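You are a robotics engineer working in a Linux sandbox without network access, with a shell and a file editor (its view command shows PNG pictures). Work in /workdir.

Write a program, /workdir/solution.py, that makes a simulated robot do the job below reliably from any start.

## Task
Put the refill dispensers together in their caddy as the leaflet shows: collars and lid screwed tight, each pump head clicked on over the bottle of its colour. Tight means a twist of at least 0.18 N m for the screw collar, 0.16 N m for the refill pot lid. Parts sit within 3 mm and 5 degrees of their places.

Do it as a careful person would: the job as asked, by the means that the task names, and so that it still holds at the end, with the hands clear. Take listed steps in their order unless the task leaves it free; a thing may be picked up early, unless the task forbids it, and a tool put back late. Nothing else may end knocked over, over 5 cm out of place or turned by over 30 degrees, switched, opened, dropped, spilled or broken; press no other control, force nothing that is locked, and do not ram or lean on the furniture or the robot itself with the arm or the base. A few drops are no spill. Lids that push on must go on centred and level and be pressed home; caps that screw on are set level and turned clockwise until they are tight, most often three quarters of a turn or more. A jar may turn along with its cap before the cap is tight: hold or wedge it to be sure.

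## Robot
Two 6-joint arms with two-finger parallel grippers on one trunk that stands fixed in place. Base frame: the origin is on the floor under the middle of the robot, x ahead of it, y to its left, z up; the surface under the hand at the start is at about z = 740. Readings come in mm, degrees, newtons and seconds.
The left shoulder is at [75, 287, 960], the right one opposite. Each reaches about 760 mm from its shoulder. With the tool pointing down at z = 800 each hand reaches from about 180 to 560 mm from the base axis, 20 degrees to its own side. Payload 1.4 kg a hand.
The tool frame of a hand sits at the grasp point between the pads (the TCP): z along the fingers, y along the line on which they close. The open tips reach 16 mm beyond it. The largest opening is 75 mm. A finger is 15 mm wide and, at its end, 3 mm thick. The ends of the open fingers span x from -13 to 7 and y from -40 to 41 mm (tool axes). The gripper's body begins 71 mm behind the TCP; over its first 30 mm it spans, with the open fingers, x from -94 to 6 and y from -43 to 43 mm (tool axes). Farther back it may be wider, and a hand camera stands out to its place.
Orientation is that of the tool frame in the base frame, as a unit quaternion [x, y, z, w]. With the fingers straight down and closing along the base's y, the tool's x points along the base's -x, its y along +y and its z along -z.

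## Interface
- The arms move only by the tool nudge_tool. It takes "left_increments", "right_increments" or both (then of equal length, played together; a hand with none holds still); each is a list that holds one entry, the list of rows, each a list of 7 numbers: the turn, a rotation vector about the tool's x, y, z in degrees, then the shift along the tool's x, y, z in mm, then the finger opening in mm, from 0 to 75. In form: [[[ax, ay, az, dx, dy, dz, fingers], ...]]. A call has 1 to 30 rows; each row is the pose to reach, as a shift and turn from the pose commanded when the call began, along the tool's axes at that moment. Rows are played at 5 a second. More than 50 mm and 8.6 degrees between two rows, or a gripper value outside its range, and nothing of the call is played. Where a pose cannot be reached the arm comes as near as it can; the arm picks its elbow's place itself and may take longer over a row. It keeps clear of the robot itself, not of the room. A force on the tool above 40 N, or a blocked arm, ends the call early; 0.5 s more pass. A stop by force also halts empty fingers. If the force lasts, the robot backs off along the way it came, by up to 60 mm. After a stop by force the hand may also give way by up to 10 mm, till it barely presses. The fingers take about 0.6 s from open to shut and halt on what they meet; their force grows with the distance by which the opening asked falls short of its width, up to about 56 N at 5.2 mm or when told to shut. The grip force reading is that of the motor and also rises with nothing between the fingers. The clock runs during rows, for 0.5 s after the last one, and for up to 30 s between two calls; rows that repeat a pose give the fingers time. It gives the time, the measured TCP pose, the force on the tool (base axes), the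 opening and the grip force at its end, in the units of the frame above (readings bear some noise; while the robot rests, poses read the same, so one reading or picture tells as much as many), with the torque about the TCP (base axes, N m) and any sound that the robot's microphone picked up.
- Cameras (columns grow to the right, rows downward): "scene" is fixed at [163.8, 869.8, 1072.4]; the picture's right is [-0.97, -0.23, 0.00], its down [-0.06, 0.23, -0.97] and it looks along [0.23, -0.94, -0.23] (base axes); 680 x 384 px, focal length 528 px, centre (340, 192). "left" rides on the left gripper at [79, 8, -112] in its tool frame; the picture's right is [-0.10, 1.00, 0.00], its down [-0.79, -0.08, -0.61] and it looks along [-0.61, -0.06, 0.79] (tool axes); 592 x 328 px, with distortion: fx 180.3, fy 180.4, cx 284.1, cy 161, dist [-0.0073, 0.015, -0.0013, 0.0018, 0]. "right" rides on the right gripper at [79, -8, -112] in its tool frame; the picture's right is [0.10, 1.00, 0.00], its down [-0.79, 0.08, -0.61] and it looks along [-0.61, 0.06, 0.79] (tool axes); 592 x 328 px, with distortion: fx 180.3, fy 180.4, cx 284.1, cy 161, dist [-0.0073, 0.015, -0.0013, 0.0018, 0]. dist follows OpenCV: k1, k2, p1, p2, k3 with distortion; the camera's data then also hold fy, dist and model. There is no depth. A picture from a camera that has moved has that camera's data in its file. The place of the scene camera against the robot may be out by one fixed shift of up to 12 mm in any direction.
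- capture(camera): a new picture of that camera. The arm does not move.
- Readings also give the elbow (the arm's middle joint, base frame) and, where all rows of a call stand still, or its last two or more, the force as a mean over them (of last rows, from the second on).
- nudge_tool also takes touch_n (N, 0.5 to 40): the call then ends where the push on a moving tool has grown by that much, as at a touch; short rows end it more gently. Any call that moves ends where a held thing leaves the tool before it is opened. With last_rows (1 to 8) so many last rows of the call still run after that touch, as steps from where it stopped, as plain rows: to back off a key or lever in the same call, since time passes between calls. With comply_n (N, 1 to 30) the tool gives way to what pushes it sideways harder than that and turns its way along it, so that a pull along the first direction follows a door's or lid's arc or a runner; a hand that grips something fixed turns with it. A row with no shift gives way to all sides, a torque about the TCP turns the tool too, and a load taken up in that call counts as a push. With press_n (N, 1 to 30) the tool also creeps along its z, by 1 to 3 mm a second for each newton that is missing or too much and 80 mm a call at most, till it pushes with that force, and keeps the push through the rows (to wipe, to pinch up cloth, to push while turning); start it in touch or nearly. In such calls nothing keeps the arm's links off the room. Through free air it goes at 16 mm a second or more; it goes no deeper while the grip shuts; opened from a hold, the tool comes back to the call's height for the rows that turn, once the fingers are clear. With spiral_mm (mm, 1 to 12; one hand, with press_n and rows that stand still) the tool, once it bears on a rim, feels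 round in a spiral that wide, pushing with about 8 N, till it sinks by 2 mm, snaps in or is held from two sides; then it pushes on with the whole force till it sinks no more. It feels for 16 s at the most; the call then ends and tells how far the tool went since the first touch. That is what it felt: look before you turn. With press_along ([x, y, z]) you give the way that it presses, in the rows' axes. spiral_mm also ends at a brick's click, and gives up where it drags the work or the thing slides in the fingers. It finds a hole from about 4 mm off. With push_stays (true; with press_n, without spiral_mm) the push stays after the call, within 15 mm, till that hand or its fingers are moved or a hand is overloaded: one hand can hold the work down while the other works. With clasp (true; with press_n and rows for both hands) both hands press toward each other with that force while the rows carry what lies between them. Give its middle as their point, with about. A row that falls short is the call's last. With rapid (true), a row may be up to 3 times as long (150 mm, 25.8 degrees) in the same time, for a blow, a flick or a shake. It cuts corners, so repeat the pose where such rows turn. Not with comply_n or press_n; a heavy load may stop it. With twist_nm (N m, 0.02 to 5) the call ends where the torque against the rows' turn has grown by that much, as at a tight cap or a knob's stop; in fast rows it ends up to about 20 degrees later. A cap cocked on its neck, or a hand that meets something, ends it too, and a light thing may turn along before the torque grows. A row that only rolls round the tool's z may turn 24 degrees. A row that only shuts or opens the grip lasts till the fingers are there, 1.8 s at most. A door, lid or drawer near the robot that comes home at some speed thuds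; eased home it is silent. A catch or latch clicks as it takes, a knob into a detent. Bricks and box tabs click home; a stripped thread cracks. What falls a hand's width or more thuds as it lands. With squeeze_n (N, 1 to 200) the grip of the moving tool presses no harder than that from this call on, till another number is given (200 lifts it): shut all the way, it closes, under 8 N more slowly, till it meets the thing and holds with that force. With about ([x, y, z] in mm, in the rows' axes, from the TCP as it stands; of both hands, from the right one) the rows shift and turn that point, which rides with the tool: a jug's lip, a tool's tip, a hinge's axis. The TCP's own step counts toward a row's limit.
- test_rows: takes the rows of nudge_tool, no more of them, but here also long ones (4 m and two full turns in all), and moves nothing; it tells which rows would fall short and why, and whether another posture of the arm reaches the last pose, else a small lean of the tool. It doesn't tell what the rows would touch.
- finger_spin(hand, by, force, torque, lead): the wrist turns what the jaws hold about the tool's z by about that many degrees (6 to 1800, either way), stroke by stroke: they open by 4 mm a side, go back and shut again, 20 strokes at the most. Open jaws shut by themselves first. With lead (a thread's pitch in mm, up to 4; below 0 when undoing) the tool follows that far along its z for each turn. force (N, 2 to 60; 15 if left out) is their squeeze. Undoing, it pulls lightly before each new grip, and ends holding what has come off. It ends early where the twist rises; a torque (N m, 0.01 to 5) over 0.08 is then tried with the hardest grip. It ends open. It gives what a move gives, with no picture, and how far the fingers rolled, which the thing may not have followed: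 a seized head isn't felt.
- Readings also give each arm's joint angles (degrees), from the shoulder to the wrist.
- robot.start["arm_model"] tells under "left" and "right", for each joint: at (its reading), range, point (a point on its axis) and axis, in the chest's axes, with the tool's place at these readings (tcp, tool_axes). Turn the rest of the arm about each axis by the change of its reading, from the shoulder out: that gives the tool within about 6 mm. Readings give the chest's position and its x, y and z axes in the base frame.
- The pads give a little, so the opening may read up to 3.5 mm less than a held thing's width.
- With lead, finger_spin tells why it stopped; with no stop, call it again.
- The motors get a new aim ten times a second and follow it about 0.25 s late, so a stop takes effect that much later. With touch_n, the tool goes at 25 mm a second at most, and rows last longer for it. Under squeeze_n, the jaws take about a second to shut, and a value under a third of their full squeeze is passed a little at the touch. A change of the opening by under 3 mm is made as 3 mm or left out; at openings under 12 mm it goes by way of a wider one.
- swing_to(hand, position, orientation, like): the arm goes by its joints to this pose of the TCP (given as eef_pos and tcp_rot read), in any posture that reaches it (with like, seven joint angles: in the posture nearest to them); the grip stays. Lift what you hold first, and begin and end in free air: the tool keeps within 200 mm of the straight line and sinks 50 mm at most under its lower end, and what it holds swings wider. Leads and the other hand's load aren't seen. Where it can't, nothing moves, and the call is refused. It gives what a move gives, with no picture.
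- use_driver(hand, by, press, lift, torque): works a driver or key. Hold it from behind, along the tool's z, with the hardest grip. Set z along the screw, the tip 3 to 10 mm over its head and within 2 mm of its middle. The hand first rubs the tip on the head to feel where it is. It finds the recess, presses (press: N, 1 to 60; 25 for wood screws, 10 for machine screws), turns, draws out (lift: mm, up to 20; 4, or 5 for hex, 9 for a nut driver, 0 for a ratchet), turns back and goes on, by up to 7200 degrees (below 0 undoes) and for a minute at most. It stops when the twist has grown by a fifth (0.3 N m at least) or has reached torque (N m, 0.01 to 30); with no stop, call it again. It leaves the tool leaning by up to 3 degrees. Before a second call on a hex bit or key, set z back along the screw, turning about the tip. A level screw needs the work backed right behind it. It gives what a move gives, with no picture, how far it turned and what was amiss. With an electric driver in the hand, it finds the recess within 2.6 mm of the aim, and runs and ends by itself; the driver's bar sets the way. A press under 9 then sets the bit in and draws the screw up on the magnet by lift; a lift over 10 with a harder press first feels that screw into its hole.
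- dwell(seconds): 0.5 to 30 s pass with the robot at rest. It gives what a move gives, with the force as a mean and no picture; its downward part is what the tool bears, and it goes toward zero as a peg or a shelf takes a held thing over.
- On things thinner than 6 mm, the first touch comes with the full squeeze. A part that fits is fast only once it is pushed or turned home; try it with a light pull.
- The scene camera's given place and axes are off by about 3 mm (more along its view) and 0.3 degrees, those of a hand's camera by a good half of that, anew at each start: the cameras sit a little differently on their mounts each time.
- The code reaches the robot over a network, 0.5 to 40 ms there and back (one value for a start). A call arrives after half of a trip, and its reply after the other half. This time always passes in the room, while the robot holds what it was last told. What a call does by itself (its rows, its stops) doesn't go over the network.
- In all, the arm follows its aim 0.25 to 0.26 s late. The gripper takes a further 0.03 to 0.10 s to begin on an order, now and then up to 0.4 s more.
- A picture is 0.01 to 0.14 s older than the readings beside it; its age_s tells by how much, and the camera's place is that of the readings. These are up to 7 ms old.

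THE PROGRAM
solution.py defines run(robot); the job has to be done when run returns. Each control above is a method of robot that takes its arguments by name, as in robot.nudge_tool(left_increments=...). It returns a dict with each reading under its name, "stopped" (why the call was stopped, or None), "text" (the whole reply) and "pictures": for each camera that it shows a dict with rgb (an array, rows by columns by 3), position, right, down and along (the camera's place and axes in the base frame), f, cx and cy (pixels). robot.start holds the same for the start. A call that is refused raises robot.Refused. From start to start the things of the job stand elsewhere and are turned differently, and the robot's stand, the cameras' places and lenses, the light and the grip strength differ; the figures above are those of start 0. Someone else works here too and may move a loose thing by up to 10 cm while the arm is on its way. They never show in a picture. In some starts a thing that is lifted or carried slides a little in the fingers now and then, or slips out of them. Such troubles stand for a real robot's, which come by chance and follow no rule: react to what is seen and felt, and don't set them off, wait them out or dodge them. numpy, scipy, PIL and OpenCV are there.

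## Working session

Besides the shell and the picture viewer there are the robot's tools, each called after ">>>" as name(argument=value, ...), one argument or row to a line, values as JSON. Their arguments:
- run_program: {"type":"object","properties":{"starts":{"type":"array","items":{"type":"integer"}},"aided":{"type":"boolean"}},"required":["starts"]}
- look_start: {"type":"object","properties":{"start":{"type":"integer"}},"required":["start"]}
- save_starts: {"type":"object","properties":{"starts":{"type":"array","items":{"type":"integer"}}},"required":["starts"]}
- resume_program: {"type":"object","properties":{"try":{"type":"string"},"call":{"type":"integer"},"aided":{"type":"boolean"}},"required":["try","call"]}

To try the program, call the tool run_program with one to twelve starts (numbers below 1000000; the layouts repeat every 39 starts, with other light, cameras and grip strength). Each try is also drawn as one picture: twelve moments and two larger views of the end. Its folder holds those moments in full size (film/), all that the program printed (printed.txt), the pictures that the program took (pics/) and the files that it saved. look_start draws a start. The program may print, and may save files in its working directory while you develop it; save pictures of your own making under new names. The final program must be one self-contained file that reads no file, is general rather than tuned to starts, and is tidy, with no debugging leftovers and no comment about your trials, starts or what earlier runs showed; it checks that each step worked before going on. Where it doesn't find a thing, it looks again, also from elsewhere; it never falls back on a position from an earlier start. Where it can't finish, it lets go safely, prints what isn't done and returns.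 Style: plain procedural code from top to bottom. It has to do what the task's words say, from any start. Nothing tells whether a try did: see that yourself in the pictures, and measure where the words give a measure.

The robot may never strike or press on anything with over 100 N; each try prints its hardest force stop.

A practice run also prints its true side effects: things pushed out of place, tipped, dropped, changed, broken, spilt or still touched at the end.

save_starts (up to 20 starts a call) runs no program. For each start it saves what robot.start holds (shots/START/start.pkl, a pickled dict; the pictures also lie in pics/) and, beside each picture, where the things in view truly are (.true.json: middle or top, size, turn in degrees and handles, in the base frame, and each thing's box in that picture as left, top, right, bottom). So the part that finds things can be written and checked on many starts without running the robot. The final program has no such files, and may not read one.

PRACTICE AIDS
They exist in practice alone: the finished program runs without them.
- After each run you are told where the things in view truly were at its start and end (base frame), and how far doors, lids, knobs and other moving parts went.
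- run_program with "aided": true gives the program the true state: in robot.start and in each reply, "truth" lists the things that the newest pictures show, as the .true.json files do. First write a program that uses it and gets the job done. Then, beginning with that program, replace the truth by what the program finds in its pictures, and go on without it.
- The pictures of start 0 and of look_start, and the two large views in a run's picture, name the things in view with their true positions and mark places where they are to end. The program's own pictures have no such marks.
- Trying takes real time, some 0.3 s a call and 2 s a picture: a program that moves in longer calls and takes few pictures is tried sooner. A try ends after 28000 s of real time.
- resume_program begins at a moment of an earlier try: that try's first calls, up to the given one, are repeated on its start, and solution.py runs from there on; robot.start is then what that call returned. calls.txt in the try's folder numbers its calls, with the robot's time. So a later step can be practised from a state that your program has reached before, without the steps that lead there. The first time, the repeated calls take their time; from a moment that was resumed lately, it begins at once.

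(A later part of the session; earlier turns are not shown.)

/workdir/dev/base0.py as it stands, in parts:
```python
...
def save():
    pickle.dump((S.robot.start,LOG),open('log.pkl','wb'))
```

```bash
cd /workdir; ls runs/004_start5 runs/004_start5/pics | head -60; head -c 3500 runs/004_start5/printed.txt; cat runs/004_start5/calls.txt | cut -c1-200
```

```text
runs/004_start5:
calls.txt
film
film.png
log.pkl
pics
printed.txt
solution.py

runs/004_start5/pics:
000_left.json
000_left.png
000_right.json
000_right.png
000_scene.json
000_scene.png
002_left.json
002_left.png
005_left.json
005_left.png
007_left.json
007_left.png
009_left.json
009_left.png
011_left.json
011_left.png
013_left.json
013_left.png
016_left.json
016_left.png
019_left.json
019_left.png
022_left.json
022_left.png
024_left.json
024_left.png
027_right.json
027_right.png
029_right.json
029_right.png
032_right.json
032_right.png
033_scene.json
033_scene.png
/workdir/runs/004_start5 3.13.15 (main, Aug  5 2026, 12:25:43) [GCC 15.3.0] ['Refused', 'start']
dict_keys(['stopped', 'text', 'time', 'left_eef_pos', 'left_tcp_rot', 'left_wrist_force', 'left_ft_torque', 'left_width', 'left_gripper_force', 'left_joint angles', 'left_elbow', 'right_eef_pos', 'right_tcp_rot', 'right_wrist_force', 'right_ft_torque', 'right_width', 'right_gripper_force', 'right_joint angles', 'right_elbow', 'chest position', 'chest axes', 'truth', 'pictures', 'arm_model'])
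time: 2.9
left_eef_pos: [396.7, 151.6, 1001.1]
left_tcp_rot: [0.002, 0.985, -0.003, 0.173]
left_wrist_force: [-2.6, 0.7, -1.2]
left_ft_torque: [-0.04, 0.05, -0.06]
left_width: 75.0
left_gripper_force: 0.1
left_joint angles: [24.6, 12.9, 0.0, 85.1, 63.6, 97.8, 23.1]
left_elbow: [132.0, 266.9, 1217.1]
right_eef_pos: [246.8, -481.1, 993.8]
right_tcp_rot: [-0.001, 1.0, -0.009, -0.003]
right_wrist_force: [0.3, 0.2, -0.7]
right_ft_torque: [0.01, 0.0, -0.01]
right_width: 75.0
right_gripper_force: 0.1
right_joint angles: [-37.5, 4.3, 0.0, 97.0, 78.3, 91.0, -37.6]
right_elbow: [91.9, -324.0, 1223.1]
left joints allow a turn about the tool's z of: [150.0, -90.0]
chest position: [0.1, 0.1, 960.0]
chest axes: [[1.0, 0.0, 0.0], [0.0, 1.0, 0.0], [0.0, 0.0, 1.0]]
dict_keys(['stopped', 'text', 'time', 'left_eef_pos', 'left_tcp_rot', 'left_wrist_force', 'left_ft_torque', 'left_width', 'left_gripper_force', 'left_joint angles', 'left_elbow', 'right_eef_pos', 'right_tcp_rot', 'right_wrist_force', 'right_ft_torque', 'right_width', 'right_gripper_force', 'right_joint angles', 'right_elbow', "left joints allow a turn about the tool's z of", 'chest position', 'chest axes', 'truth', 'pictures']) dict_keys([])
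taken
dict_keys(['stopped', 'text', 'taken', 'truth', 'pictures'])
time: 5.1
left_eef_pos: [540.0, 150.2, 913.7]
left_tcp_rot: [0.002, 0.994, 0.002, 0.105]
left_wrist_force: [6.0, -2.5, -0.6]
left_ft_torque: [0.02, 0.07, 0.03]
left_width: 75.0
left_gripper_force: 0.1
left_joint angles: [17.2, 64.4, 0.0, 19.9, 84.2, 93.8, 16.6]
left_elbow: [307.0, 224.0, 1074.0]
left hand out of reach, approached as far as the arm can: row 7 (row 7: joint 4 at its end (1 is at the shoulder); short by 25.0 mm and 1.0 degrees)
right_eef_pos: [246.8, -481.1, 993.8]
right_tcp_rot: [-0.001, 1.0, -0.009, -0.003]
right_wrist_force: [-0.1, 0.6, -0.7]
right_ft_torque: [0.0, 0.01, 0.01]
right_width: 75.0
right_gripper_force: 0.1
right_joint angles: [-37.5, 4.3, 0.0, 97.0, 78.3, 91.0, -37.6]
right_elbow: [91.9, -324.0, 1223.1]
left joints allow a turn about the tool's z of: [10.0, -100.0]
chest position: [0.1, 0.1, 960.0]
chest axes: [[1.0, 0.0, 0.0], [0.0, 1.0, 0.0], [0.0, 0.0, 1.0]]
time: 5.8
left_eef_pos: [539.5, 150.5, 915.5]
left_tcp_rot: [0.0, 0.995, -0.001, 0.104]
left_wrist_force: [-2.0, 0.5, 0.4]
left_ft_torque: [0.02, -0.03, 0.05]
left_width: 75.0
left_gripper_force: 0.1
left_joint angles: [17.0, 64.9, 0.0, 18.4, 85.1, 93.4, 16.6]
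left_elbow: [307.8, 224.1, 1072.0]
left hand out of reach, approached as far as the arm can: row 1 (row 1: joint 4 at its end (1 is at the shoulder); short by 23.0 mm and 0.0 degrees)
right_eef_pos: [246.8, -481.1, 993.8]
right_tcp_rot: [-0.001, 1.0, -0.009, -0.003]
right_wrist_force: [-0.7, 0.1, 0.0]
right_ft_torque: [0.05, 0.01, 0.02]
right_width: 75.0
right_gripper_force: 0.1
right_joint angles: [-37.5, 4.3, 0.0, 97.0, 78.3, 91.0, -37.6]
right_elbow: [91.9, -324.0, 1223.1]
left joints allow a turn about the tool's z of: [10.0, -100.0]
chest position: [0.1, 0.1, 1 2.9 s nudge_tool
2 3.0 s capture
3 5.1 s nudge_tool
4 5.1 s capture
5 5.8 s nudge_tool
6 5.8 s capture
7 7.5 s nudge_tool
8 7.5 s capture
9 8.5 s nudge_tool
10 8.5 s capture
11 10.0 s nudge_tool
12 10.0 s capture
13 10.7 s nudge_tool
14 10.7 s capture
15 13.1 s nudge_tool
16 14.8 s nudge_tool
17 14.8 s capture
18 16.3 s nudge_tool
19 16.3 s capture
20 18.7 s nudge_tool
21 18.7 s capture
22 21.6 s nudge_tool
23 21.6 s capture
24 22.9 s nudge_tool
25 22.9 s capture
26 24.4 s nudge_tool
27 25.6 s nudge_tool
28 25.6 s capture
29 25.6 s capture
```

View /workdir/runs/004_start5/film.png

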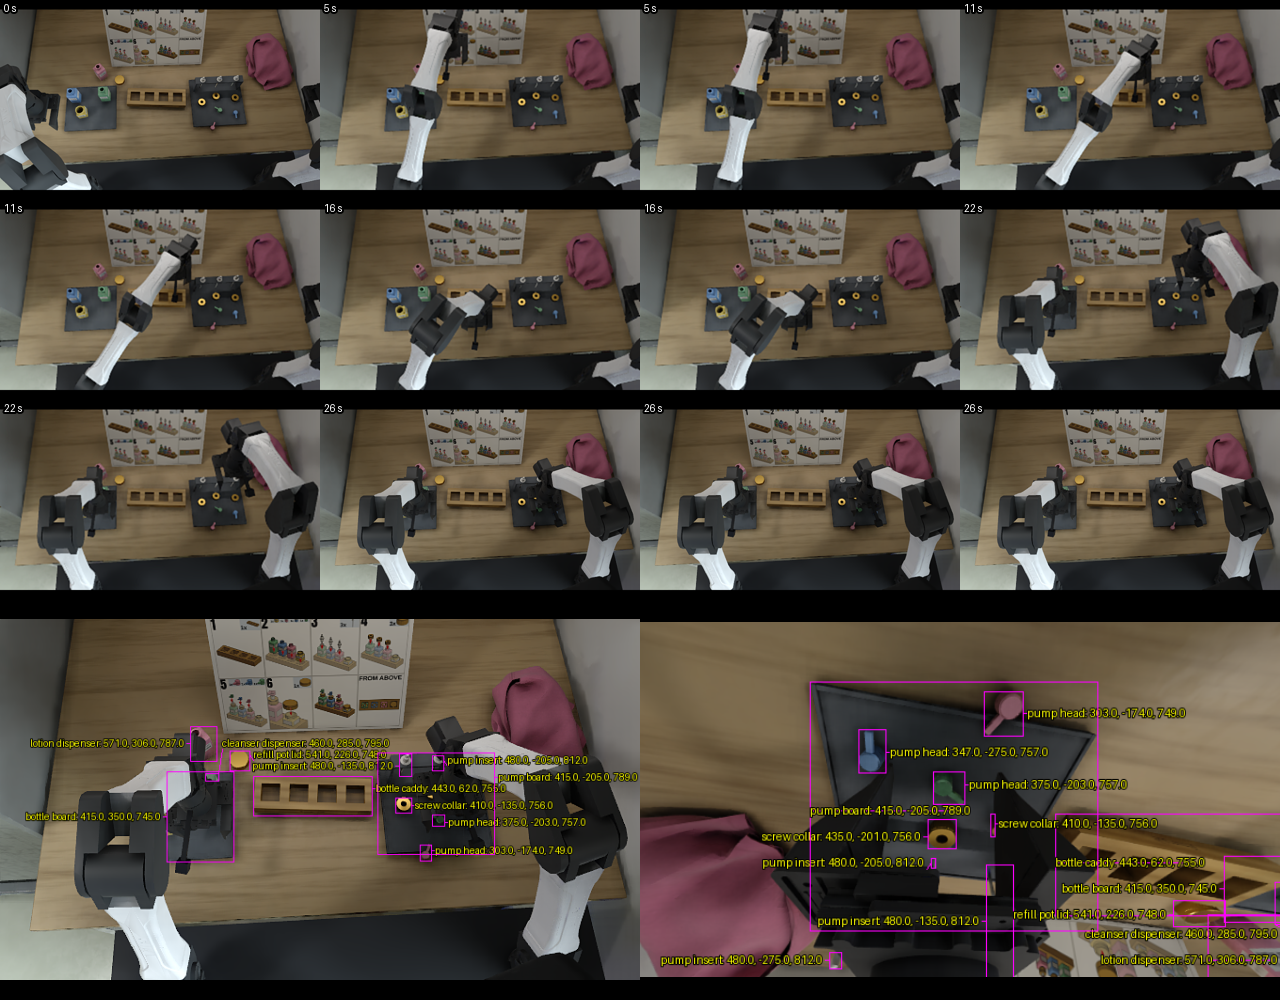

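```bash
cd /workdir; python3 -c "
import pickle,numpy as np
np.set_printoptions(precision=1,suppress=True)
st,L=pickle.load(open('runs/004_start5/log.pkl','rb'))
for l in L:
    if 'hand' in l:
        h=l['hand'];print(h,l['cmd'][h][:3,3],l[h+'_eef_pos'],l['stopped'],[x for x in l['text'].split('\n') if 'reach' in x or 'stop' in x])
from PIL import Image
import glob
fs=sorted(glob.glob('runs/004_start5/pics/0[0-3]*_*t.png'))[2:]
print(fs)
M=Image.new('RGB',(592*3,328*5))
for i,f in enumerate(fs): M.paste(Image.open(f).rotate(180),(592*(i%3),328*(i//3)))
M.save('tmp/a.png')
"
```

```text
left [ 400.  150. 1000.] [396.7, 151.6, 1001.1] None []
left [560. 150. 900.] [540.0, 150.2, 913.7] None ['left hand out of reach, approached as far as the arm can: row 7 (row 7: joint 4 at its end (1 is at the shoulder); short by 25.0 mm and 1.0 degrees)']
left [600. 150. 960.] [539.5, 150.5, 915.5] None ['left hand out of reach, approached as far as the arm can: row 1 (row 1: joint 4 at its end (1 is at the shoulder); short by 23.0 mm and 0.0 degrees)']
left [560.  50. 900.] [500.3, 48.5, 855.9] None []
left [600.  50. 960.] [511.8, 48.2, 872.3] None ["left hand out of reach, approached as far as the arm can: row 2 (row 2: the arm can't take that pose from this posture; short by 25.0 mm and 0.0 degrees)"]
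left [560. -20. 900.] [473.2, -18.5, 817.6] None []
left [600. -20. 960.] [480.5, -20.3, 829.1] None ["left hand out of reach, approached as far as the arm can: row 1 (row 1: the arm can't take that pose from this posture; short by 5.0 mm and 0.0 degrees)"]
left [ 400.   60. 1000.] [280.3, 62.8, 860.3] None []
left [430.  60. 860.] [311.3, 59.6, 756.3] None []
left [370.  60. 830.] [298.8, 63.3, 758.8] stopped in row 4 (left hand): the force on the tool passed its limit at 41 N (the readings are from after the stop); the commanded pose is now the measured one ["left hand out of reach, approached as far as the arm can: row 3 (row 3: the arm would meet the robot's body; short by 10.0 mm and 3.0 degrees)", 'stops so far: 1, the hardest at 41 N', 'stopped in row 4 (left hand): the force on the tool passed its limit at 41 N (the readings are from after the stop); the commanded pose is now the measured one']
left [430. 285. 880.] [351.1, 287.7, 796.5] None ['stops so far: 1, the hardest at 41 N']
right [ 400. -205.  950.] [400.0, -204.3, 953.4] None ['stops so far: 1, the hardest at 41 N']
right [ 440. -205.  885.] [438.2, -204.8, 887.0] None ['stops so far: 1, the hardest at 41 N']
right [ 340. -205.  860.] [340.3, -205.1, 860.7] None ['stops so far: 1, the hardest at 41 N']
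right [ 340. -205.  800.] [342.6, -203.3, 804.4] None ['stops so far: 1, the hardest at 41 N']
['runs/004_start5/pics/002_left.png', 'runs/004_start5/pics/005_left.png', 'runs/004_start5/pics/007_left.png', 'runs/004_start5/pics/009_left.png', 'runs/004_start5/pics/011_left.png', 'runs/004_start5/pics/013_left.png', 'runs/004_start5/pics/016_left.png', 'runs/004_start5/pics/019_left.png', 'runs/004_start5/pics/022_left.png', 'runs/004_start5/pics/024_left.png', 'runs/004_start5/pics/027_right.png', 'runs/004_start5/pics/029_right.png', 'runs/004_start5/pics/032_right.png']
```

View /workdir/tmp/a.png

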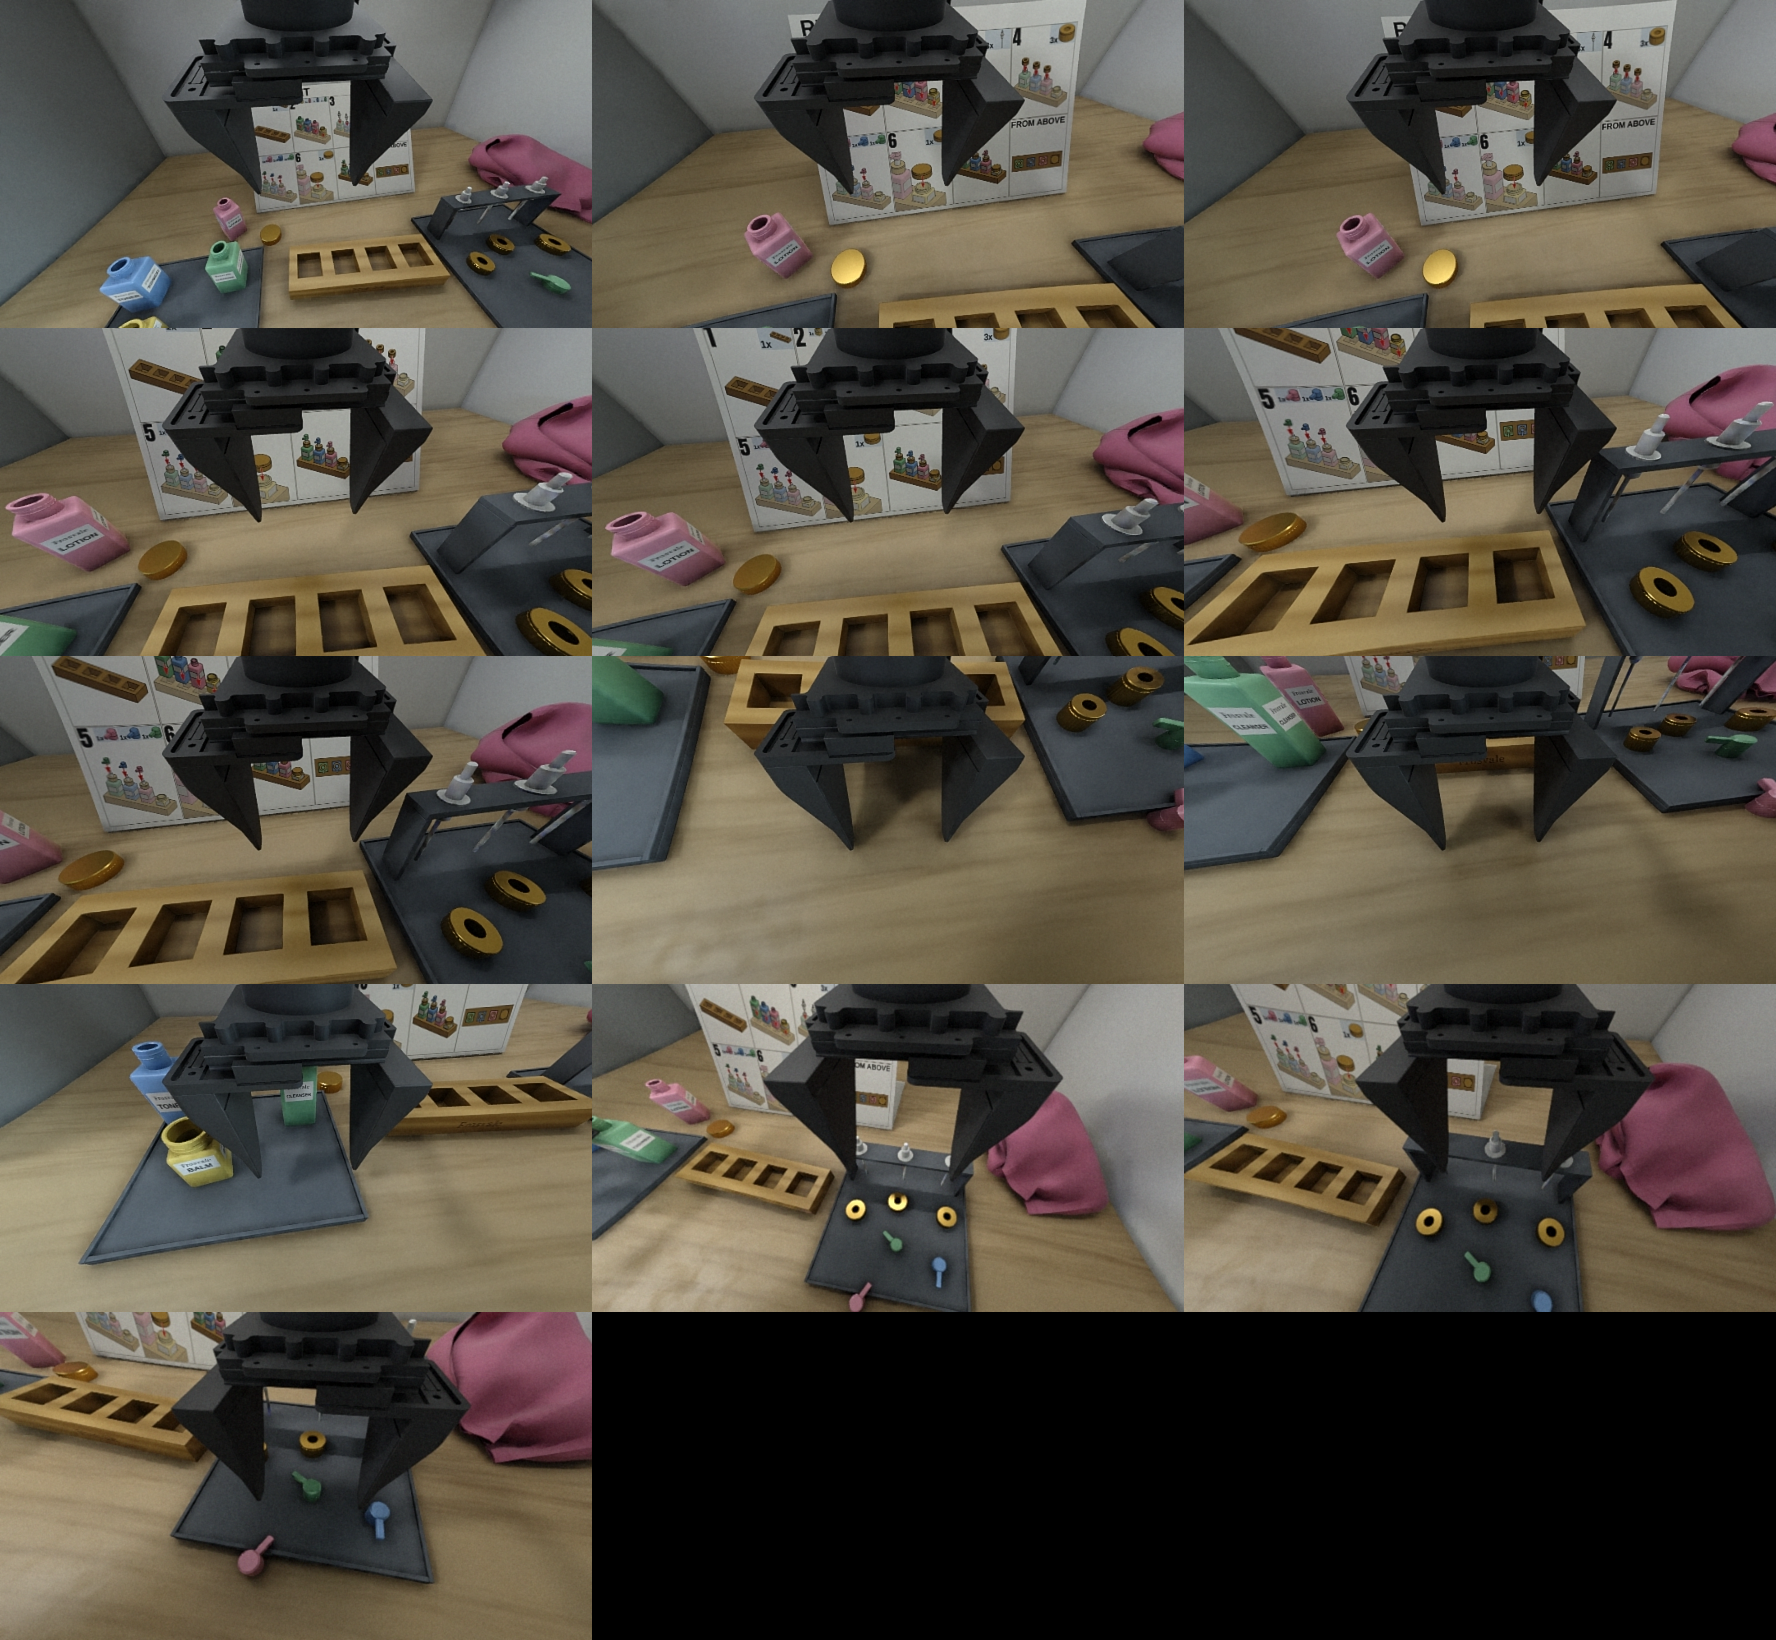

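```bash
cd /workdir; cat > dev/kin0.py <<'E'
import numpy as np, pickle
from scipy.spatial.transform import Rotation as Rot
np.set_printoptions(precision=3,suppress=True,linewidth=200)
J=[0,1,3,4,5,6]
def twistT(ax,pt,a):
    R=Rot.from_rotvec(np.array(ax)/np.linalg.norm(ax)*np.radians(a)).as_matrix(); T=np.eye(4); T[:3,:3]=R; T[:3,3]=pt-R@pt; return T
def rebase(m,q0):
    T=np.eye(4); pts=[];axs=[]
    for k,j in enumerate(J):
        pts.append(T[:3,:3]@m['point'][j]+T[:3,3]); axs.append(T[:3,:3]@m['axis'][j])
        T=T@twistT(m['axis'][j],np.array(m['point'][j]),q0[k]-m['at'][j])
    M=np.eye(4); M[:3,:3]=np.array(m['tool_axes']).T; M[:3,3]=m['tcp']
    return np.array(pts),np.array(axs),T@M
if __name__=='__main__':
  for h in('left','right'):
    A=[]
    for s in range(39):
        d=pickle.load(open(f'shots/{s}/start.pkl','rb'))
        p,a,M=rebase(d['arm_model'][h],[0,0,90,90,90,0])
        A.append(np.r_[p.ravel(),a.ravel(),M[:3].ravel(),d['chest position']])
    A=np.array(A); m=A.mean(0); print(h); print(m[:18].reshape(6,3)); print(m[18:36].reshape(6,3)); print(m[36:48].reshape(3,4),m[48:]); print(A.std(0))
  for s in range(39):
        d=pickle.load(open(f'shots/{s}/start.pkl','rb')); p=d['pictures']
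        print(s,d['left_eef_pos'],d['right_eef_pos'],p['scene']['position'],p['scene']['f'],[ (p[c]['f'],p[c]['fy'],p[c]['cx'],p[c]['cy']) for c in('left',)],p['left']['dist'][:2])
E
python3 dev/kin0.py
```

```text
left
[[ 60.    300.    -40.9  ]
 [ 80.    299.982  -0.   ]
 [ 79.997 299.979 263.996]
 [324.983 299.975 324.001]
 [364.494 300.008 250.009]
 [324.99  300.006 214.701]]
[[ 0.  0. -1.]
 [-0.  1.  0.]
 [-0.  1. -0.]
 [-0.  1.  0.]
 [ 1.  0.  0.]
 [-0. -0.  1.]]
[[ -1.     -0.      0.    280.999]
 [ -0.      1.      0.    299.999]
 [ -0.      0.     -1.     83.695]] [  0.005   0.021 959.997]
[0.    0.    0.    0.03  0.029 0.    0.031 0.023 0.027 0.028 0.033 0.029 0.029 0.024 0.037 0.03  0.035 0.032 0.    0.    0.    0.    0.    0.    0.    0.    0.    0.    0.    0.    0.    0.    0.
 0.    0.    0.    0.    0.    0.    0.037 0.    0.    0.    0.037 0.    0.    0.    0.035 0.096 0.097 0.1  ]
right
[[  60.    -300.     -40.9  ]
 [  80.002 -299.97    -0.   ]
 [  80.003 -299.97   264.006]
 [ 325.008 -299.975  323.994]
 [ 364.509 -299.999  249.998]
 [ 325.006 -299.999  214.694]]
[[ 0.  0.  1.]
 [ 0.  1.  0.]
 [ 0.  1. -0.]
 [ 0.  1.  0.]
 [-1.  0.  0.]
 [-0. -0. -1.]]
[[  -1.       0.      -0.     281.013]
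 [   0.       1.      -0.    -300.005]
 [   0.      -0.      -1.      83.704]] [  0.005   0.021 959.997]
[0.    0.    0.    0.026 0.033 0.    0.033 0.032 0.026 0.029 0.037 0.042 0.032 0.031 0.037 0.029 0.029 0.04  0.    0.    0.    0.    0.    0.    0.    0.    0.    0.    0.    0.    0.    0.    0.
 0.    0.    0.    0.    0.    0.    0.03  0.    0.    0.    0.038 0.    0.    0.    0.036 0.096 0.097 0.1  ]
0 [261.9, 75.3, 1006.2] [253.0, -474.4, 972.2] [ 163.8  869.8 1072.4] 527.5 [(180.3, 180.4, 284.1, 161.0)] [-0.007  0.015]
1 [280.2, 437.2, 1012.0] [241.3, -489.0, 1019.2] [ 207.6  880.4 1076.3] 527.5 [(180.3, 180.4, 284.1, 161.0)] [-0.007  0.015]
2 [272.6, 30.6, 973.3] [222.9, -507.0, 972.3] [  19.3 1065.6 1143. ] 527.5 [(180.3, 180.4, 284.1, 161.0)] [-0.007  0.015]
3 [277.1, 442.8, 970.6] [244.3, -485.2, 1014.7] [ 107.8  -27.5 1817.8] 495.3 [(180.3, 180.4, 284.1, 161.0)] [-0.007  0.015]
4 [264.2, 67.4, 1014.3] [325.3, -224.7, 1014.1] [ -81.  1133.9 1167. ] 527.5 [(180.3, 180.4, 284.1, 161.0)] [-0.007  0.015]
5 [274.9, 444.8, 971.3] [246.7, -481.1, 993.8] [  58.4   77.7 1786.8] 527.5 [(180.3, 180.4, 284.1, 161.0)] [-0.007  0.015]
6 [296.3, 407.2, 993.8] [355.4, -315.7, 972.7] [ -59.4 -569.1 1904.4] 527.5 [(180.3, 180.4, 284.1, 161.0)] [-0.007  0.015]
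7 [310.8, 367.9, 970.7] [178.0, -529.3, 974.4] [ -36.2  -61.9 2160.8] 527.5 [(180.3, 180.4, 284.1, 161.0)] [-0.007  0.015]
8 [310.1, 367.2, 971.3] [281.0, -277.9, 1010.9] [  24.3   -5.5 1477.1] 241.5 [(180.3, 180.4, 284.1, 161.0)] [-0.007  0.015]
9 [294.5, 405.6, 970.4] [343.5, -247.3, 972.6] [  22.4  249.7 1759. ] 527.5 [(180.3, 180.4, 284.1, 161.0)] [-0.007  0.015]
10 [305.3, 383.1, 970.1] [285.1, -274.6, 997.1] [-143.4 -663.  1256.6] 527.5 [(180.3, 180.4, 284.1, 161.0)] [-0.007  0.015]
11 [278.8, 432.4, 997.3] [322.8, -228.5, 973.0] [ 145.5  236.1 1771.2] 469.5 [(180.3, 180.4, 284.1, 161.0)] [-0.007  0.015]
12 [308.1, 133.9, 1011.7] [336.6, -205.2, 972.6] [ -22.9  825.9 1090.4] 527.5 [(180.3, 180.4, 284.1, 161.0)] [-0.007  0.015]
13 [272.6, 25.3, 973.1] [210.5, -515.6, 998.0] [ 228.5  771.7 1118.3] 498.4 [(180.3, 180.4, 284.1, 161.0)] [-0.007  0.015]
14 [342.7, 197.2, 972.6] [270.8, -453.3, 971.4] [  93.8  902.4 1127.6] 527.5 [(180.3, 180.4, 284.1, 161.0)] [-0.007  0.015]
15 [270.4, 46.9, 973.4] [309.0, -245.9, 972.8] [ 193.4  852.  1191. ] 527.5 [(180.3, 180.4, 284.1, 161.0)] [-0.007  0.015]
16 [274.5, 445.8, 972.1] [338.0, -202.9, 972.8] [-340.3 1474.8 1168.2] 527.5 [(180.3, 180.4, 284.1, 161.0)] [-0.007  0.015]
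17 [306.3, 377.1, 972.4] [341.7, -343.1, 973.0] [-214.6 -730.  1145.1] 527.5 [(180.3, 180.4, 284.1, 161.0)] [-0.007  0.015]
18 [291.8, 411.4, 970.8] [217.8, -507.2, 972.3] [ 216.   -19.1 1845.2] 527.5 [(180.3, 180.4, 284.1, 161.0)] [-0.007  0.015]
19 [270.4, 449.9, 971.8] [250.2, -474.3, 1004.0] [ 184.5  186.8 1812.4] 370.4 [(180.3, 180.4, 284.1, 161.0)] [-0.007  0.015]
20 [264.2, 67.8, 973.0] [304.2, -143.0, 1011.2] [ 164.3  841.8 1168. ] 527.5 [(180.3, 180.4, 284.1, 161.0)] [-0.007  0.015]
21 [316.8, 106.6, 973.0] [328.4, -220.3, 973.0] [-127.7  857.6 1107.2] 527.5 [(180.3, 180.4, 284.1, 161.0)] [-0.007  0.015]
22 [296.9, 404.0, 994.2] [302.7, -253.8, 972.5] [  22.   808.2 1088.1] 527.5 [(180.3, 180.4, 284.1, 161.0)] [-0.007  0.015]
23 [275.1, 443.9, 990.8] [287.1, -171.1, 993.8] [  74.8  763.9 1921.9] 527.5 [(180.3, 180.4, 284.1, 161.0)] [-0.007  0.015]
24 [304.2, 379.1, 966.6] [187.4, -525.4, 972.8] [-207.2  572.  1254.5] 527.5 [(180.3, 180.4, 284.1, 161.0)] [-0.007  0.015]
25 [271.7, 450.4, 971.4] [252.8, -474.9, 971.2] [-290.4  967.7 1362.8] 527.5 [(180.3, 180.4, 284.1, 161.0)] [-0.007  0.015]
26 [272.9, 449.9, 1005.2] [250.9, -475.8, 1028.6] [-238.7 1050.5 1277.4] 527.5 [(180.3, 180.4, 284.1, 161.0)] [-0.007  0.015]
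27 [271.8, 1.4, 974.0] [315.3, -232.2, 1030.5] [   6.5  687.2 1184.4] 527.5 [(180.3, 180.4, 284.1, 161.0)] [-0.007  0.015]
28 [288.7, 417.8, 969.7] [225.5, -500.3, 1020.1] [  19.3   10.7 1473.5] 310.8 [(180.3, 180.4, 284.1, 161.0)] [-0.007  0.015]
29 [297.8, 397.2, 969.6] [202.7, -518.1, 971.6] [  38.5 -523.  1673.7] 402.2 [(180.3, 180.4, 284.1, 161.0)] [-0.007  0.015]
30 [293.5, 414.8, 971.6] [334.0, -272.9, 1017.3] [ 191.3  185.5 1824.1] 362.5 [(180.3, 180.4, 284.1, 161.0)] [-0.007  0.015]
31 [240.5, 489.2, 1012.4] [281.5, -439.2, 970.4] [  90.8  910.4 1062.4] 527.5 [(180.3, 180.4, 284.1, 161.0)] [-0.007  0.015]
32 [318.0, 100.1, 972.9] [234.2, -488.4, 1017.5] [ 274.3  779.4 1280.8] 460.9 [(180.3, 180.4, 284.1, 161.0)] [-0.007  0.015]
33 [283.6, 427.7, 971.8] [324.0, -226.7, 972.7] [ 208.2   85.7 1779.2] 481.8 [(180.3, 180.4, 284.1, 161.0)] [-0.007  0.015]
34 [300.9, 393.8, 971.2] [301.5, -254.4, 972.8] [  36.2 -553.6 1568.3] 437.8 [(180.3, 180.4, 284.1, 161.0)] [-0.007  0.015]
35 [270.9, 447.0, 1000.9] [251.6, -477.2, 1019.8] [-114.4  689.3 1209.7] 527.5 [(180.3, 180.4, 284.1, 161.0)] [-0.007  0.015]
36 [321.7, 96.9, 972.5] [237.3, -490.0, 970.6] [ 194.7  809.6 1159.3] 511.3 [(180.3, 180.4, 284.1, 161.0)] [-0.007  0.015]
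37 [304.8, 378.6, 994.7] [273.7, -285.0, 998.5] [-512.2  840.  1443.1] 527.5 [(180.3, 180.4, 284.1, 161.0)] [-0.007  0.015]
38 [280.1, 430.8, 968.6] [235.9, -490.5, 1031.9] [  92.4   -0.2 1811.9] 503.9 [(180.3, 180.4, 284.1, 161.0)] [-0.007  0.015]
```

```bash
cd /workdir; cat > dev/kin.py <<'E'
import numpy as np, pickle, time, os, sys
from scipy.spatial.transform import Rotation as Rot
np.set_printoptions(precision=2, suppress=True, linewidth=200)
SIDE={'left':1.0,'right':-1.0}
LIM=np.array([[-148,173],[-88,118],[2,175],[-88,88],[2,178],[-118,118]],float)
def rx(a):
    c,s=np.cos(np.radians(a)),np.sin(np.radians(a)); return np.array([[1,0,0],[0,c,-s],[0,s,c]])
def ry(a):
    c,s=np.cos(np.radians(a)),np.sin(np.radians(a)); return np.array([[c,0,s],[0,1,0],[-s,0,c]])
def rz(a):
    c,s=np.cos(np.radians(a)),np.sin(np.radians(a)); return np.array([[c,-s,0],[s,c,0],[0,0,1]])
FLIP=np.diag([-1.,1,-1])
def pose(p,R):
    T=np.eye(4); T[:3,:3]=R; T[:3,3]=p; return T
def T_of(p,q): return pose(p,Rot.from_quat(q).as_matrix())
def down(yaw=0,pitch=0,roll=0): return rz(yaw)@ry(-pitch)@rx(roll)@FLIP
def chain(h,q):
    s=SIDE[h]; R1=rz(-s*q[0]); p1=np.array([60,300*s,960.]); p2=p1+R1@[20,0,0]
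    R2=R1@ry(q[1]); p3=p2+R2@[0,0,264]
    R3=R2@ry(q[2]-90); p4=p3+R3@[245,0,60]
    R4=R3@ry(q[3]-90); p5=p4+R4@[0,0,-74]
    R5=R4@rx(s*(q[4]-90)); R6=R5@rz(s*q[5])
    T=pose(p5+R6@[-44,0,-166.3],R6@FLIP)
    return T,np.array([p1,p2,p3,p4,p5,p5]),np.array([[0,0,-s],R1[:,1],R1[:,1],R1[:,1],s*R4[:,0],s*R5[:,2]])
def fk(h,q): return chain(h,q)[0]
def jac(h,q):
    T,P,A=chain(h,q); return np.vstack([np.cross(A,T[:3,3]-P).T*np.pi/180,A.T])
def ik(h,T):
    s=SIDE[h]; R6=T[:3,:3]@FLIP; w=T[:3,3]-R6@[-44,0,-166.3]-[60,300*s,960]
    az=np.degrees(np.arctan2(w[1],w[0])); M=rz(-az)@R6
    a=np.degrees(np.arctan2(M[0,2],M[2,2])); b=np.degrees(np.arcsin(np.clip(-M[1,2],-1,1))); c=np.degrees(np.arctan2(M[1,0],M[1,1]))
    x=np.hypot(w[0],w[1])-20+74*np.sin(np.radians(a)); z=w[2]+74*np.cos(np.radians(a))
    L1,L2=264,np.hypot(245,60); d2=x*x+z*z; k=(d2-L1*L1-L2*L2)/(2*L1*L2)
    if abs(k)>1: return None
    e=np.arccos(k); q2=np.degrees(np.arctan2(x,z)-np.arctan2(L2*np.sin(e),L1+L2*np.cos(e)))
    q3=np.degrees(e+np.arctan2(60,245))
    return np.array([-s*az,q2,q3,a-q2-q3+180,90+s*b,s*c])
def margin(h,T):
    q=ik(h,T)
    return -99 if q is None else min((q-LIM[:,0]).min(),(LIM[:,1]-q).min(),q[2]-20)
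E
cat > tmp/t.py <<'E'
exec(open('dev/kin.py').read())
st,L=pickle.load(open('runs/004_start5/log.pkl','rb'))
for l in L:
    if 'hand' in l:
        h=l['hand']; T=T_of(l[h+'_eef_pos'],l[h+'_tcp_rot']); q=np.delete(l[h+'_joint angles'],2)
        print(h,ik(h,T)-q,fk(h,q)[:3,3]-T[:3,3])
for z in (760,800,850,880,920,950,980):
    o=[]
    for yaw,p in ((0,0),(45,0),(90,0),(0,10),(0,20),(0,30),(0,45),(0,60)):
        rs=[r for r in range(100,800,5) if margin('left',pose([60+r,300,z],down(yaw,p)))>3]
        o.append((min(rs),max(rs)))
    print(z,o)
E
python3 tmp/t.py
```

```text
left [ 0.04  0.08 -0.1   0.04  0.02  0.04] [-0.18  0.34  0.  ]
left [-0.06  0.66 -1.31  0.67 -0.07 -0.07] [-0.33 -0.27  0.07]
left [-0.01  0.62 -1.16  0.68 -0.04  0.05] [0.26 0.01 0.35]
left [-0.05  0.07 -0.16  0.14  0.08  0.05] [-0.28 -0.6  -0.13]
left [-0.02 -0.51  1.01 -0.49  0.04 -0.  ] [ 0.11 -0.41 -0.09]
left [ 0.04 -0.17  0.19 -0.06  0.03  0.07] [ 0.29  0.15 -0.58]
left [ 0.01  0.46 -0.95  0.58 -0.07 -0.04] [ 0.35  0.05 -0.09]
left [-0.06  0.03  0.02 -0.04 -0.06 -0.07] [-0.14 -0.17  0.25]
left [-0.    0.08 -0.05  0.   -0.07  0.01] [0.05 0.17 0.28]
left [-0.01  0.04 -0.06  0.1  -0.04 -0.01] [ 0.15 -0.08  0.02]
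left [-0.01 -0.02  0.1  -0.   -0.01 -0.01] [ 0.63 -0.04  0.19]
right [ 0.03  0.03  0.01  0.01 -0.06 -0.05] [ 0.2  -0.28  0.21]
right [ 0.03 -0.07  0.01  0.05  0.04  0.05] [ 0.22 -0.11 -0.42]
right [ 0.   -0.06  0.1  -0.08  0.01  0.12] [ 0.17 -0.03  0.1 ]
right [-0.07 -0.06  0.    0.05 -0.1   0.05] [ 0.03  0.04 -0.33]
760 [(100, 485), (100, 500), (105, 530), (110, 530), (155, 570), (200, 615), (260, 670), (325, 715)]
800 [(100, 480), (100, 495), (100, 525), (100, 525), (120, 565), (175, 610), (250, 670), (305, 720)]
850 [(100, 470), (100, 480), (100, 510), (100, 515), (100, 555), (100, 600), (200, 665), (295, 715)]
880 [(100, 455), (100, 470), (100, 500), (100, 505), (100, 545), (100, 590), (130, 655), (270, 710)]
920 [(100, 430), (100, 445), (100, 475), (100, 490), (100, 530), (100, 580), (110, 645), (180, 705)]
950 [(100, 405), (100, 415), (100, 445), (100, 470), (100, 520), (100, 565), (100, 635), (165, 695)]
980 [(100, 365), (100, 380), (120, 405), (100, 445), (100, 500), (100, 550), (100, 620), (145, 685)]
```

```bash
cd /workdir; cat > dev/base1.py <<'E'
LOG=[]
class S: pass
def init(robot):
    S.robot=robot; S.r=robot.start
    S.cmd={h:T_of(S.r[h+'_eef_pos'],S.r[h+'_tcp_rot']) for h in('left','right')}
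    S.w={h:75 for h in('left','right')}
def meas(h): return T_of(S.r[h+'_eef_pos'],S.r[h+'_tcp_rot'])
def qm(h): return np.delete(S.r[h+'_joint angles'],2)
def row(A,B,w):
    D=np.linalg.inv(A)@B
    return [*map(float,Rot.from_matrix(D[:3,:3]).as_rotvec(degrees=True)),*map(float,D[:3,3]),float(w)]
def rec(tag,r,**k):
    LOG.append(dict(tag=tag,cmd={h:S.cmd[h].copy() for h in S.cmd},**{a:b for a,b in r.items()},**k))
def play(h,Ts,w=None,tag='',**kw):
    if w is not None: S.w[h]=w
    for i in range(0,len(Ts),30):
        P=Ts[i:i+30]
        r=S.robot.nudge_tool(**{h+'_increments':[[row(S.cmd[h],T,S.w[h]) for T in P]]},**kw)
        S.r=r; S.cmd[h]=P[-1].copy()
        if r['stopped']: S.cmd[h]=meas(h); print(r['stopped'])
        if 'out of reach' in r['text']: print([x for x in r['text'].split('\n') if 'reach' in x])
        rec(tag,r,hand=h)
    return r
def line(A,B,step=35,astep=7):
    rv=Rot.from_matrix(A[:3,:3].T@B[:3,:3]).as_rotvec(degrees=True); d=B[:3,3]-A[:3,3]
    n=int(max(1,np.ceil(np.linalg.norm(d)/step),np.ceil(np.linalg.norm(rv)/astep)))
    return [pose(A[:3,3]+d*k/n,A[:3,:3]@Rot.from_rotvec(rv*k/n,degrees=True).as_matrix()) for k in range(1,n+1)]
def go(h,B,w=None,step=35,hold=1,tag='',**kw):
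    P=line(S.cmd[h],B,step)
    assert min(margin(h,T) for T in P)>0,('unreachable',B[:3,3])
    return play(h,P+[B]*hold,w,tag,**kw)
def cap(c,tag=''):
    r=S.robot.capture(camera=c); rec(tag,{**S.r,**r},cam=c); return r['pictures'][c]
def save():
    pickle.dump((S.robot.start,LOG),open('log.pkl','wb'))
E
cat dev/kin.py dev/base1.py > solution.py; cat >> solution.py <<'E'
def run(robot):
    init(robot)
    rng=np.random.default_rng(1)
    park={h:pose([260,440*SIDE[h],990],down()) for h in SIDE}
    for h in SIDE:
        robot.swing_to(hand=h,position=list(park[h][:3,3]),orientation=[0,1,0,0]); S.cmd[h]=park[h].copy()
    for h in SIDE:
        s=SIDE[h]; n=0
        while n<36:
            p=[rng.uniform(260,480),s*rng.uniform(-20,380),rng.uniform(900,1000)]
            T=pose(p,down(rng.uniform(-60,60)-s*10,rng.uniform(-10,30),rng.uniform(-12,12)))
            if min(margin(h,X) for X in line(S.cmd[h],T))<5: continue
            n+=1
            go(h,T,tag='big'); cap(h)
            if n%6==0:
                for k in range(3):
                    d=rng.normal(size=3); d*=rng.uniform(2,12)/np.linalg.norm(d)
                    T=T.copy(); T[:3,3]+=d
                    if margin(h,T)>2: go(h,T,tag='small'); cap(h)
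        go(h,pose([300,300*s,990],down())); go(h,park[h])
    cap('scene')
    save()
E
```

```text
(no output)
```

>>> run_program(
  starts=[5,7,3],
  aided=true,
)

```text
start 5: the program ran to its end; ended at 211 s after 223 calls; force stops 0; side effects: none; picture: runs/005_start5/film.png
truly, at the start (base frame, mm): bottle caddy middle [443.0, 62.0, 755.0], turned -95.0 degrees; cleanser dispenser middle [460.0, 285.0, 795.0], turned -90.0 degrees; pump insert middle [480.0, -135.0, 812.0], turned -90.0 degrees; toner dispenser middle [460.0, 415.0, 795.0], turned -90.0 degrees; pump insert middle [480.0, -205.0, 812.0], turned -90.0 degrees; lotion dispenser middle [571.0, 306.0, 787.0], turned 39.0 degrees; pump insert middle [480.0, -275.0, 812.0], turned -90.0 degrees; refill pot middle [389.0, 383.0, 776.0], turned 100.0 degrees; screw collar middle [410.0, -135.0, 756.0], turned -90.0 degrees; pump head middle [375.0, -203.0, 757.0], turned 147.0 degrees; screw collar middle [435.0, -201.0, 756.0], turned -96.0 degrees; pump head middle [347.0, -275.0, 757.0], turned -90.0 degrees; screw collar middle [423.0, -284.0, 756.0], turned 42.0 degrees; pump head middle [303.0, -174.0, 749.0], turned 61.0 degrees; refill pot lid middle [541.0, 226.0, 748.0], turned -99.0 degrees; bottle board middle [415.0, 350.0, 745.0], turned -90.0 degrees
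truly, at the end (base frame, mm): bottle caddy middle [443.0, 62.0, 755.0], turned -95.0 degrees; cleanser dispenser middle [460.0, 285.0, 795.0], turned -90.0 degrees; pump insert middle [480.0, -135.0, 812.0], turned -90.0 degrees; toner dispenser middle [460.0, 415.0, 795.0], turned -90.0 degrees; pump insert middle [480.0, -205.0, 812.0], turned -90.0 degrees; lotion dispenser middle [571.0, 306.0, 787.0], turned 39.0 degrees; pump insert middle [480.0, -275.0, 812.0], turned -90.0 degrees; refill pot middle [389.0, 383.0, 776.0], turned 100.0 degrees; screw collar middle [410.0, -135.0, 756.0], turned -90.0 degrees; pump head middle [375.0, -203.0, 757.0], turned 147.0 degrees; screw collar middle [435.0, -201.0, 756.0], turned -96.0 degrees; pump head middle [347.0, -275.0, 757.0], turned -90.0 degrees; screw collar middle [423.0, -284.0, 756.0], turned 42.0 degrees; pump head middle [303.0, -174.0, 749.0], turned 61.0 degrees; refill pot lid middle [541.0, 226.0, 748.0], turned -99.0 degrees; bottle board middle [415.0, 350.0, 745.0], turned -90.0 degrees

start 7: the program ran to its end; ended at 219 s after 223 calls; force stops 0; side effects: none; picture: runs/005_start7/film.png
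truly, at the start (base frame, mm): bottle caddy middle [371.0, -110.0, 755.0], turned -171.0 degrees; cleanser dispenser middle [410.0, 135.0, 795.0], turned -90.0 degrees; pump insert middle [409.0, -259.0, 812.0], turned -88.0 degrees; toner dispenser middle [429.0, 283.0, 795.0], turned -95.0 degrees; pump insert middle [411.0, -329.0, 812.0], turned -88.0 degrees; lotion dispenser middle [521.0, 236.0, 787.0], turned 141.0 degrees; pump insert middle [413.0, -399.0, 812.0], turned -88.0 degrees; refill pot middle [320.0, 240.0, 776.0], turned -90.0 degrees; screw collar middle [308.0, -249.0, 756.0], turned -2.0 degrees; pump head middle [293.0, -388.0, 757.0], turned -53.0 degrees; screw collar middle [516.0, -405.0, 748.0], turned -37.0 degrees; pump head middle [509.0, -465.0, 749.0], turned 126.0 degrees; screw collar middle [519.0, -329.0, 748.0], turned -53.0 degrees; pump head middle [265.0, -255.0, 757.0], turned -166.0 degrees; refill pot lid middle [310.0, 143.0, 756.0], turned 163.0 degrees; bottle board middle [365.0, 200.0, 745.0], turned -90.0 degrees
truly, at the end (base frame, mm): bottle caddy middle [371.0, -110.0, 755.0], turned -171.0 degrees; cleanser dispenser middle [410.0, 135.0, 795.0], turned -90.0 degrees; pump insert middle [409.0, -259.0, 812.0], turned -88.0 degrees; toner dispenser middle [429.0, 283.0, 795.0], turned -95.0 degrees; pump insert middle [411.0, -329.0, 812.0], turned -88.0 degrees; lotion dispenser middle [521.0, 236.0, 787.0], turned 141.0 degrees; pump insert middle [413.0, -399.0, 812.0], turned -88.0 degrees; refill pot middle [320.0, 240.0, 776.0], turned -90.0 degrees; screw collar middle [308.0, -249.0, 756.0], turned -2.0 degrees; pump head middle [293.0, -388.0, 757.0], turned -53.0 degrees; screw collar middle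 [516.0, -405.0, 748.0], turned -37.0 degrees; pump head middle [509.0, -465.0, 749.0], turned 126.0 degrees; screw collar middle [519.0, -329.0, 748.0], turned -53.0 degrees; pump head middle [265.0, -255.0, 757.0], turned -166.0 degrees; refill pot lid middle [310.0, 143.0, 756.0], turned 163.0 degrees; pump board middle [346.0, -331.0, 789.0], turned -88.0 degrees

start 3: the program ran to its end; ended at 211 s after 223 calls; force stops 0; side effects: none; picture: runs/005_start3/film.png
truly, at the start (base frame, mm): bottle caddy middle [406.0, 44.0, 755.0], turned 10.0 degrees; cleanser dispenser middle [505.0, 281.0, 795.0], turned 166.0 degrees; pump insert middle [480.0, -135.0, 812.0], turned -90.0 degrees; toner dispenser middle [437.0, 420.0, 795.0], turned -109.0 degrees; pump insert middle [480.0, -205.0, 812.0], turned -90.0 degrees; lotion dispenser middle [478.0, 357.0, 795.0], turned -80.0 degrees; pump insert middle [480.0, -275.0, 812.0], turned -90.0 degrees; refill pot middle [383.0, 381.0, 776.0], turned -80.0 degrees; screw collar middle [410.0, -135.0, 756.0], turned -90.0 degrees; pump head middle [531.0, -217.0, 749.0], turned -94.0 degrees; screw collar middle [567.0, -296.0, 748.0], turned 175.0 degrees; pump head middle [338.0, -210.0, 757.0], turned -162.0 degrees; screw collar middle [397.0, -297.0, 756.0], turned 79.0 degrees; pump head middle [303.0, -91.0, 749.0], turned 82.0 degrees; refill pot lid middle [412.0, 321.0, 756.0], turned -107.0 degrees; bottle board middle [434.0, 349.0, 745.0], turned -80.0 degrees
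truly, at the end (base frame, mm): bottle caddy middle [406.0, 44.0, 755.0], turned 10.0 degrees; cleanser dispenser middle [505.0, 281.0, 795.0], turned 166.0 degrees; pump insert middle [480.0, -135.0, 812.0], turned -90.0 degrees; toner dispenser middle [437.0, 420.0, 795.0], turned -109.0 degrees; pump insert middle [480.0, -205.0, 812.0], turned -90.0 degrees; lotion dispenser middle [478.0, 357.0, 795.0], turned -80.0 degrees; pump insert middle [480.0, -275.0, 812.0], turned -90.0 degrees; refill pot middle [383.0, 381.0, 776.0], turned -80.0 degrees; screw collar middle [410.0, -135.0, 756.0], turned -90.0 degrees; pump head middle [531.0, -217.0, 749.0], turned -94.0 degrees; screw collar middle [567.0, -296.0, 748.0], turned 175.0 degrees; pump head middle [338.0, -210.0, 757.0], turned -162.0 degrees; screw collar middle [397.0, -297.0, 756.0], turned 79.0 degrees; pump head middle [303.0, -91.0, 749.0], turned 82.0 degrees; refill pot lid middle [412.0, 321.0, 756.0], turned -107.0 degrees; bottle board middle [434.0, 349.0, 745.0], turned -80.0 degrees
```

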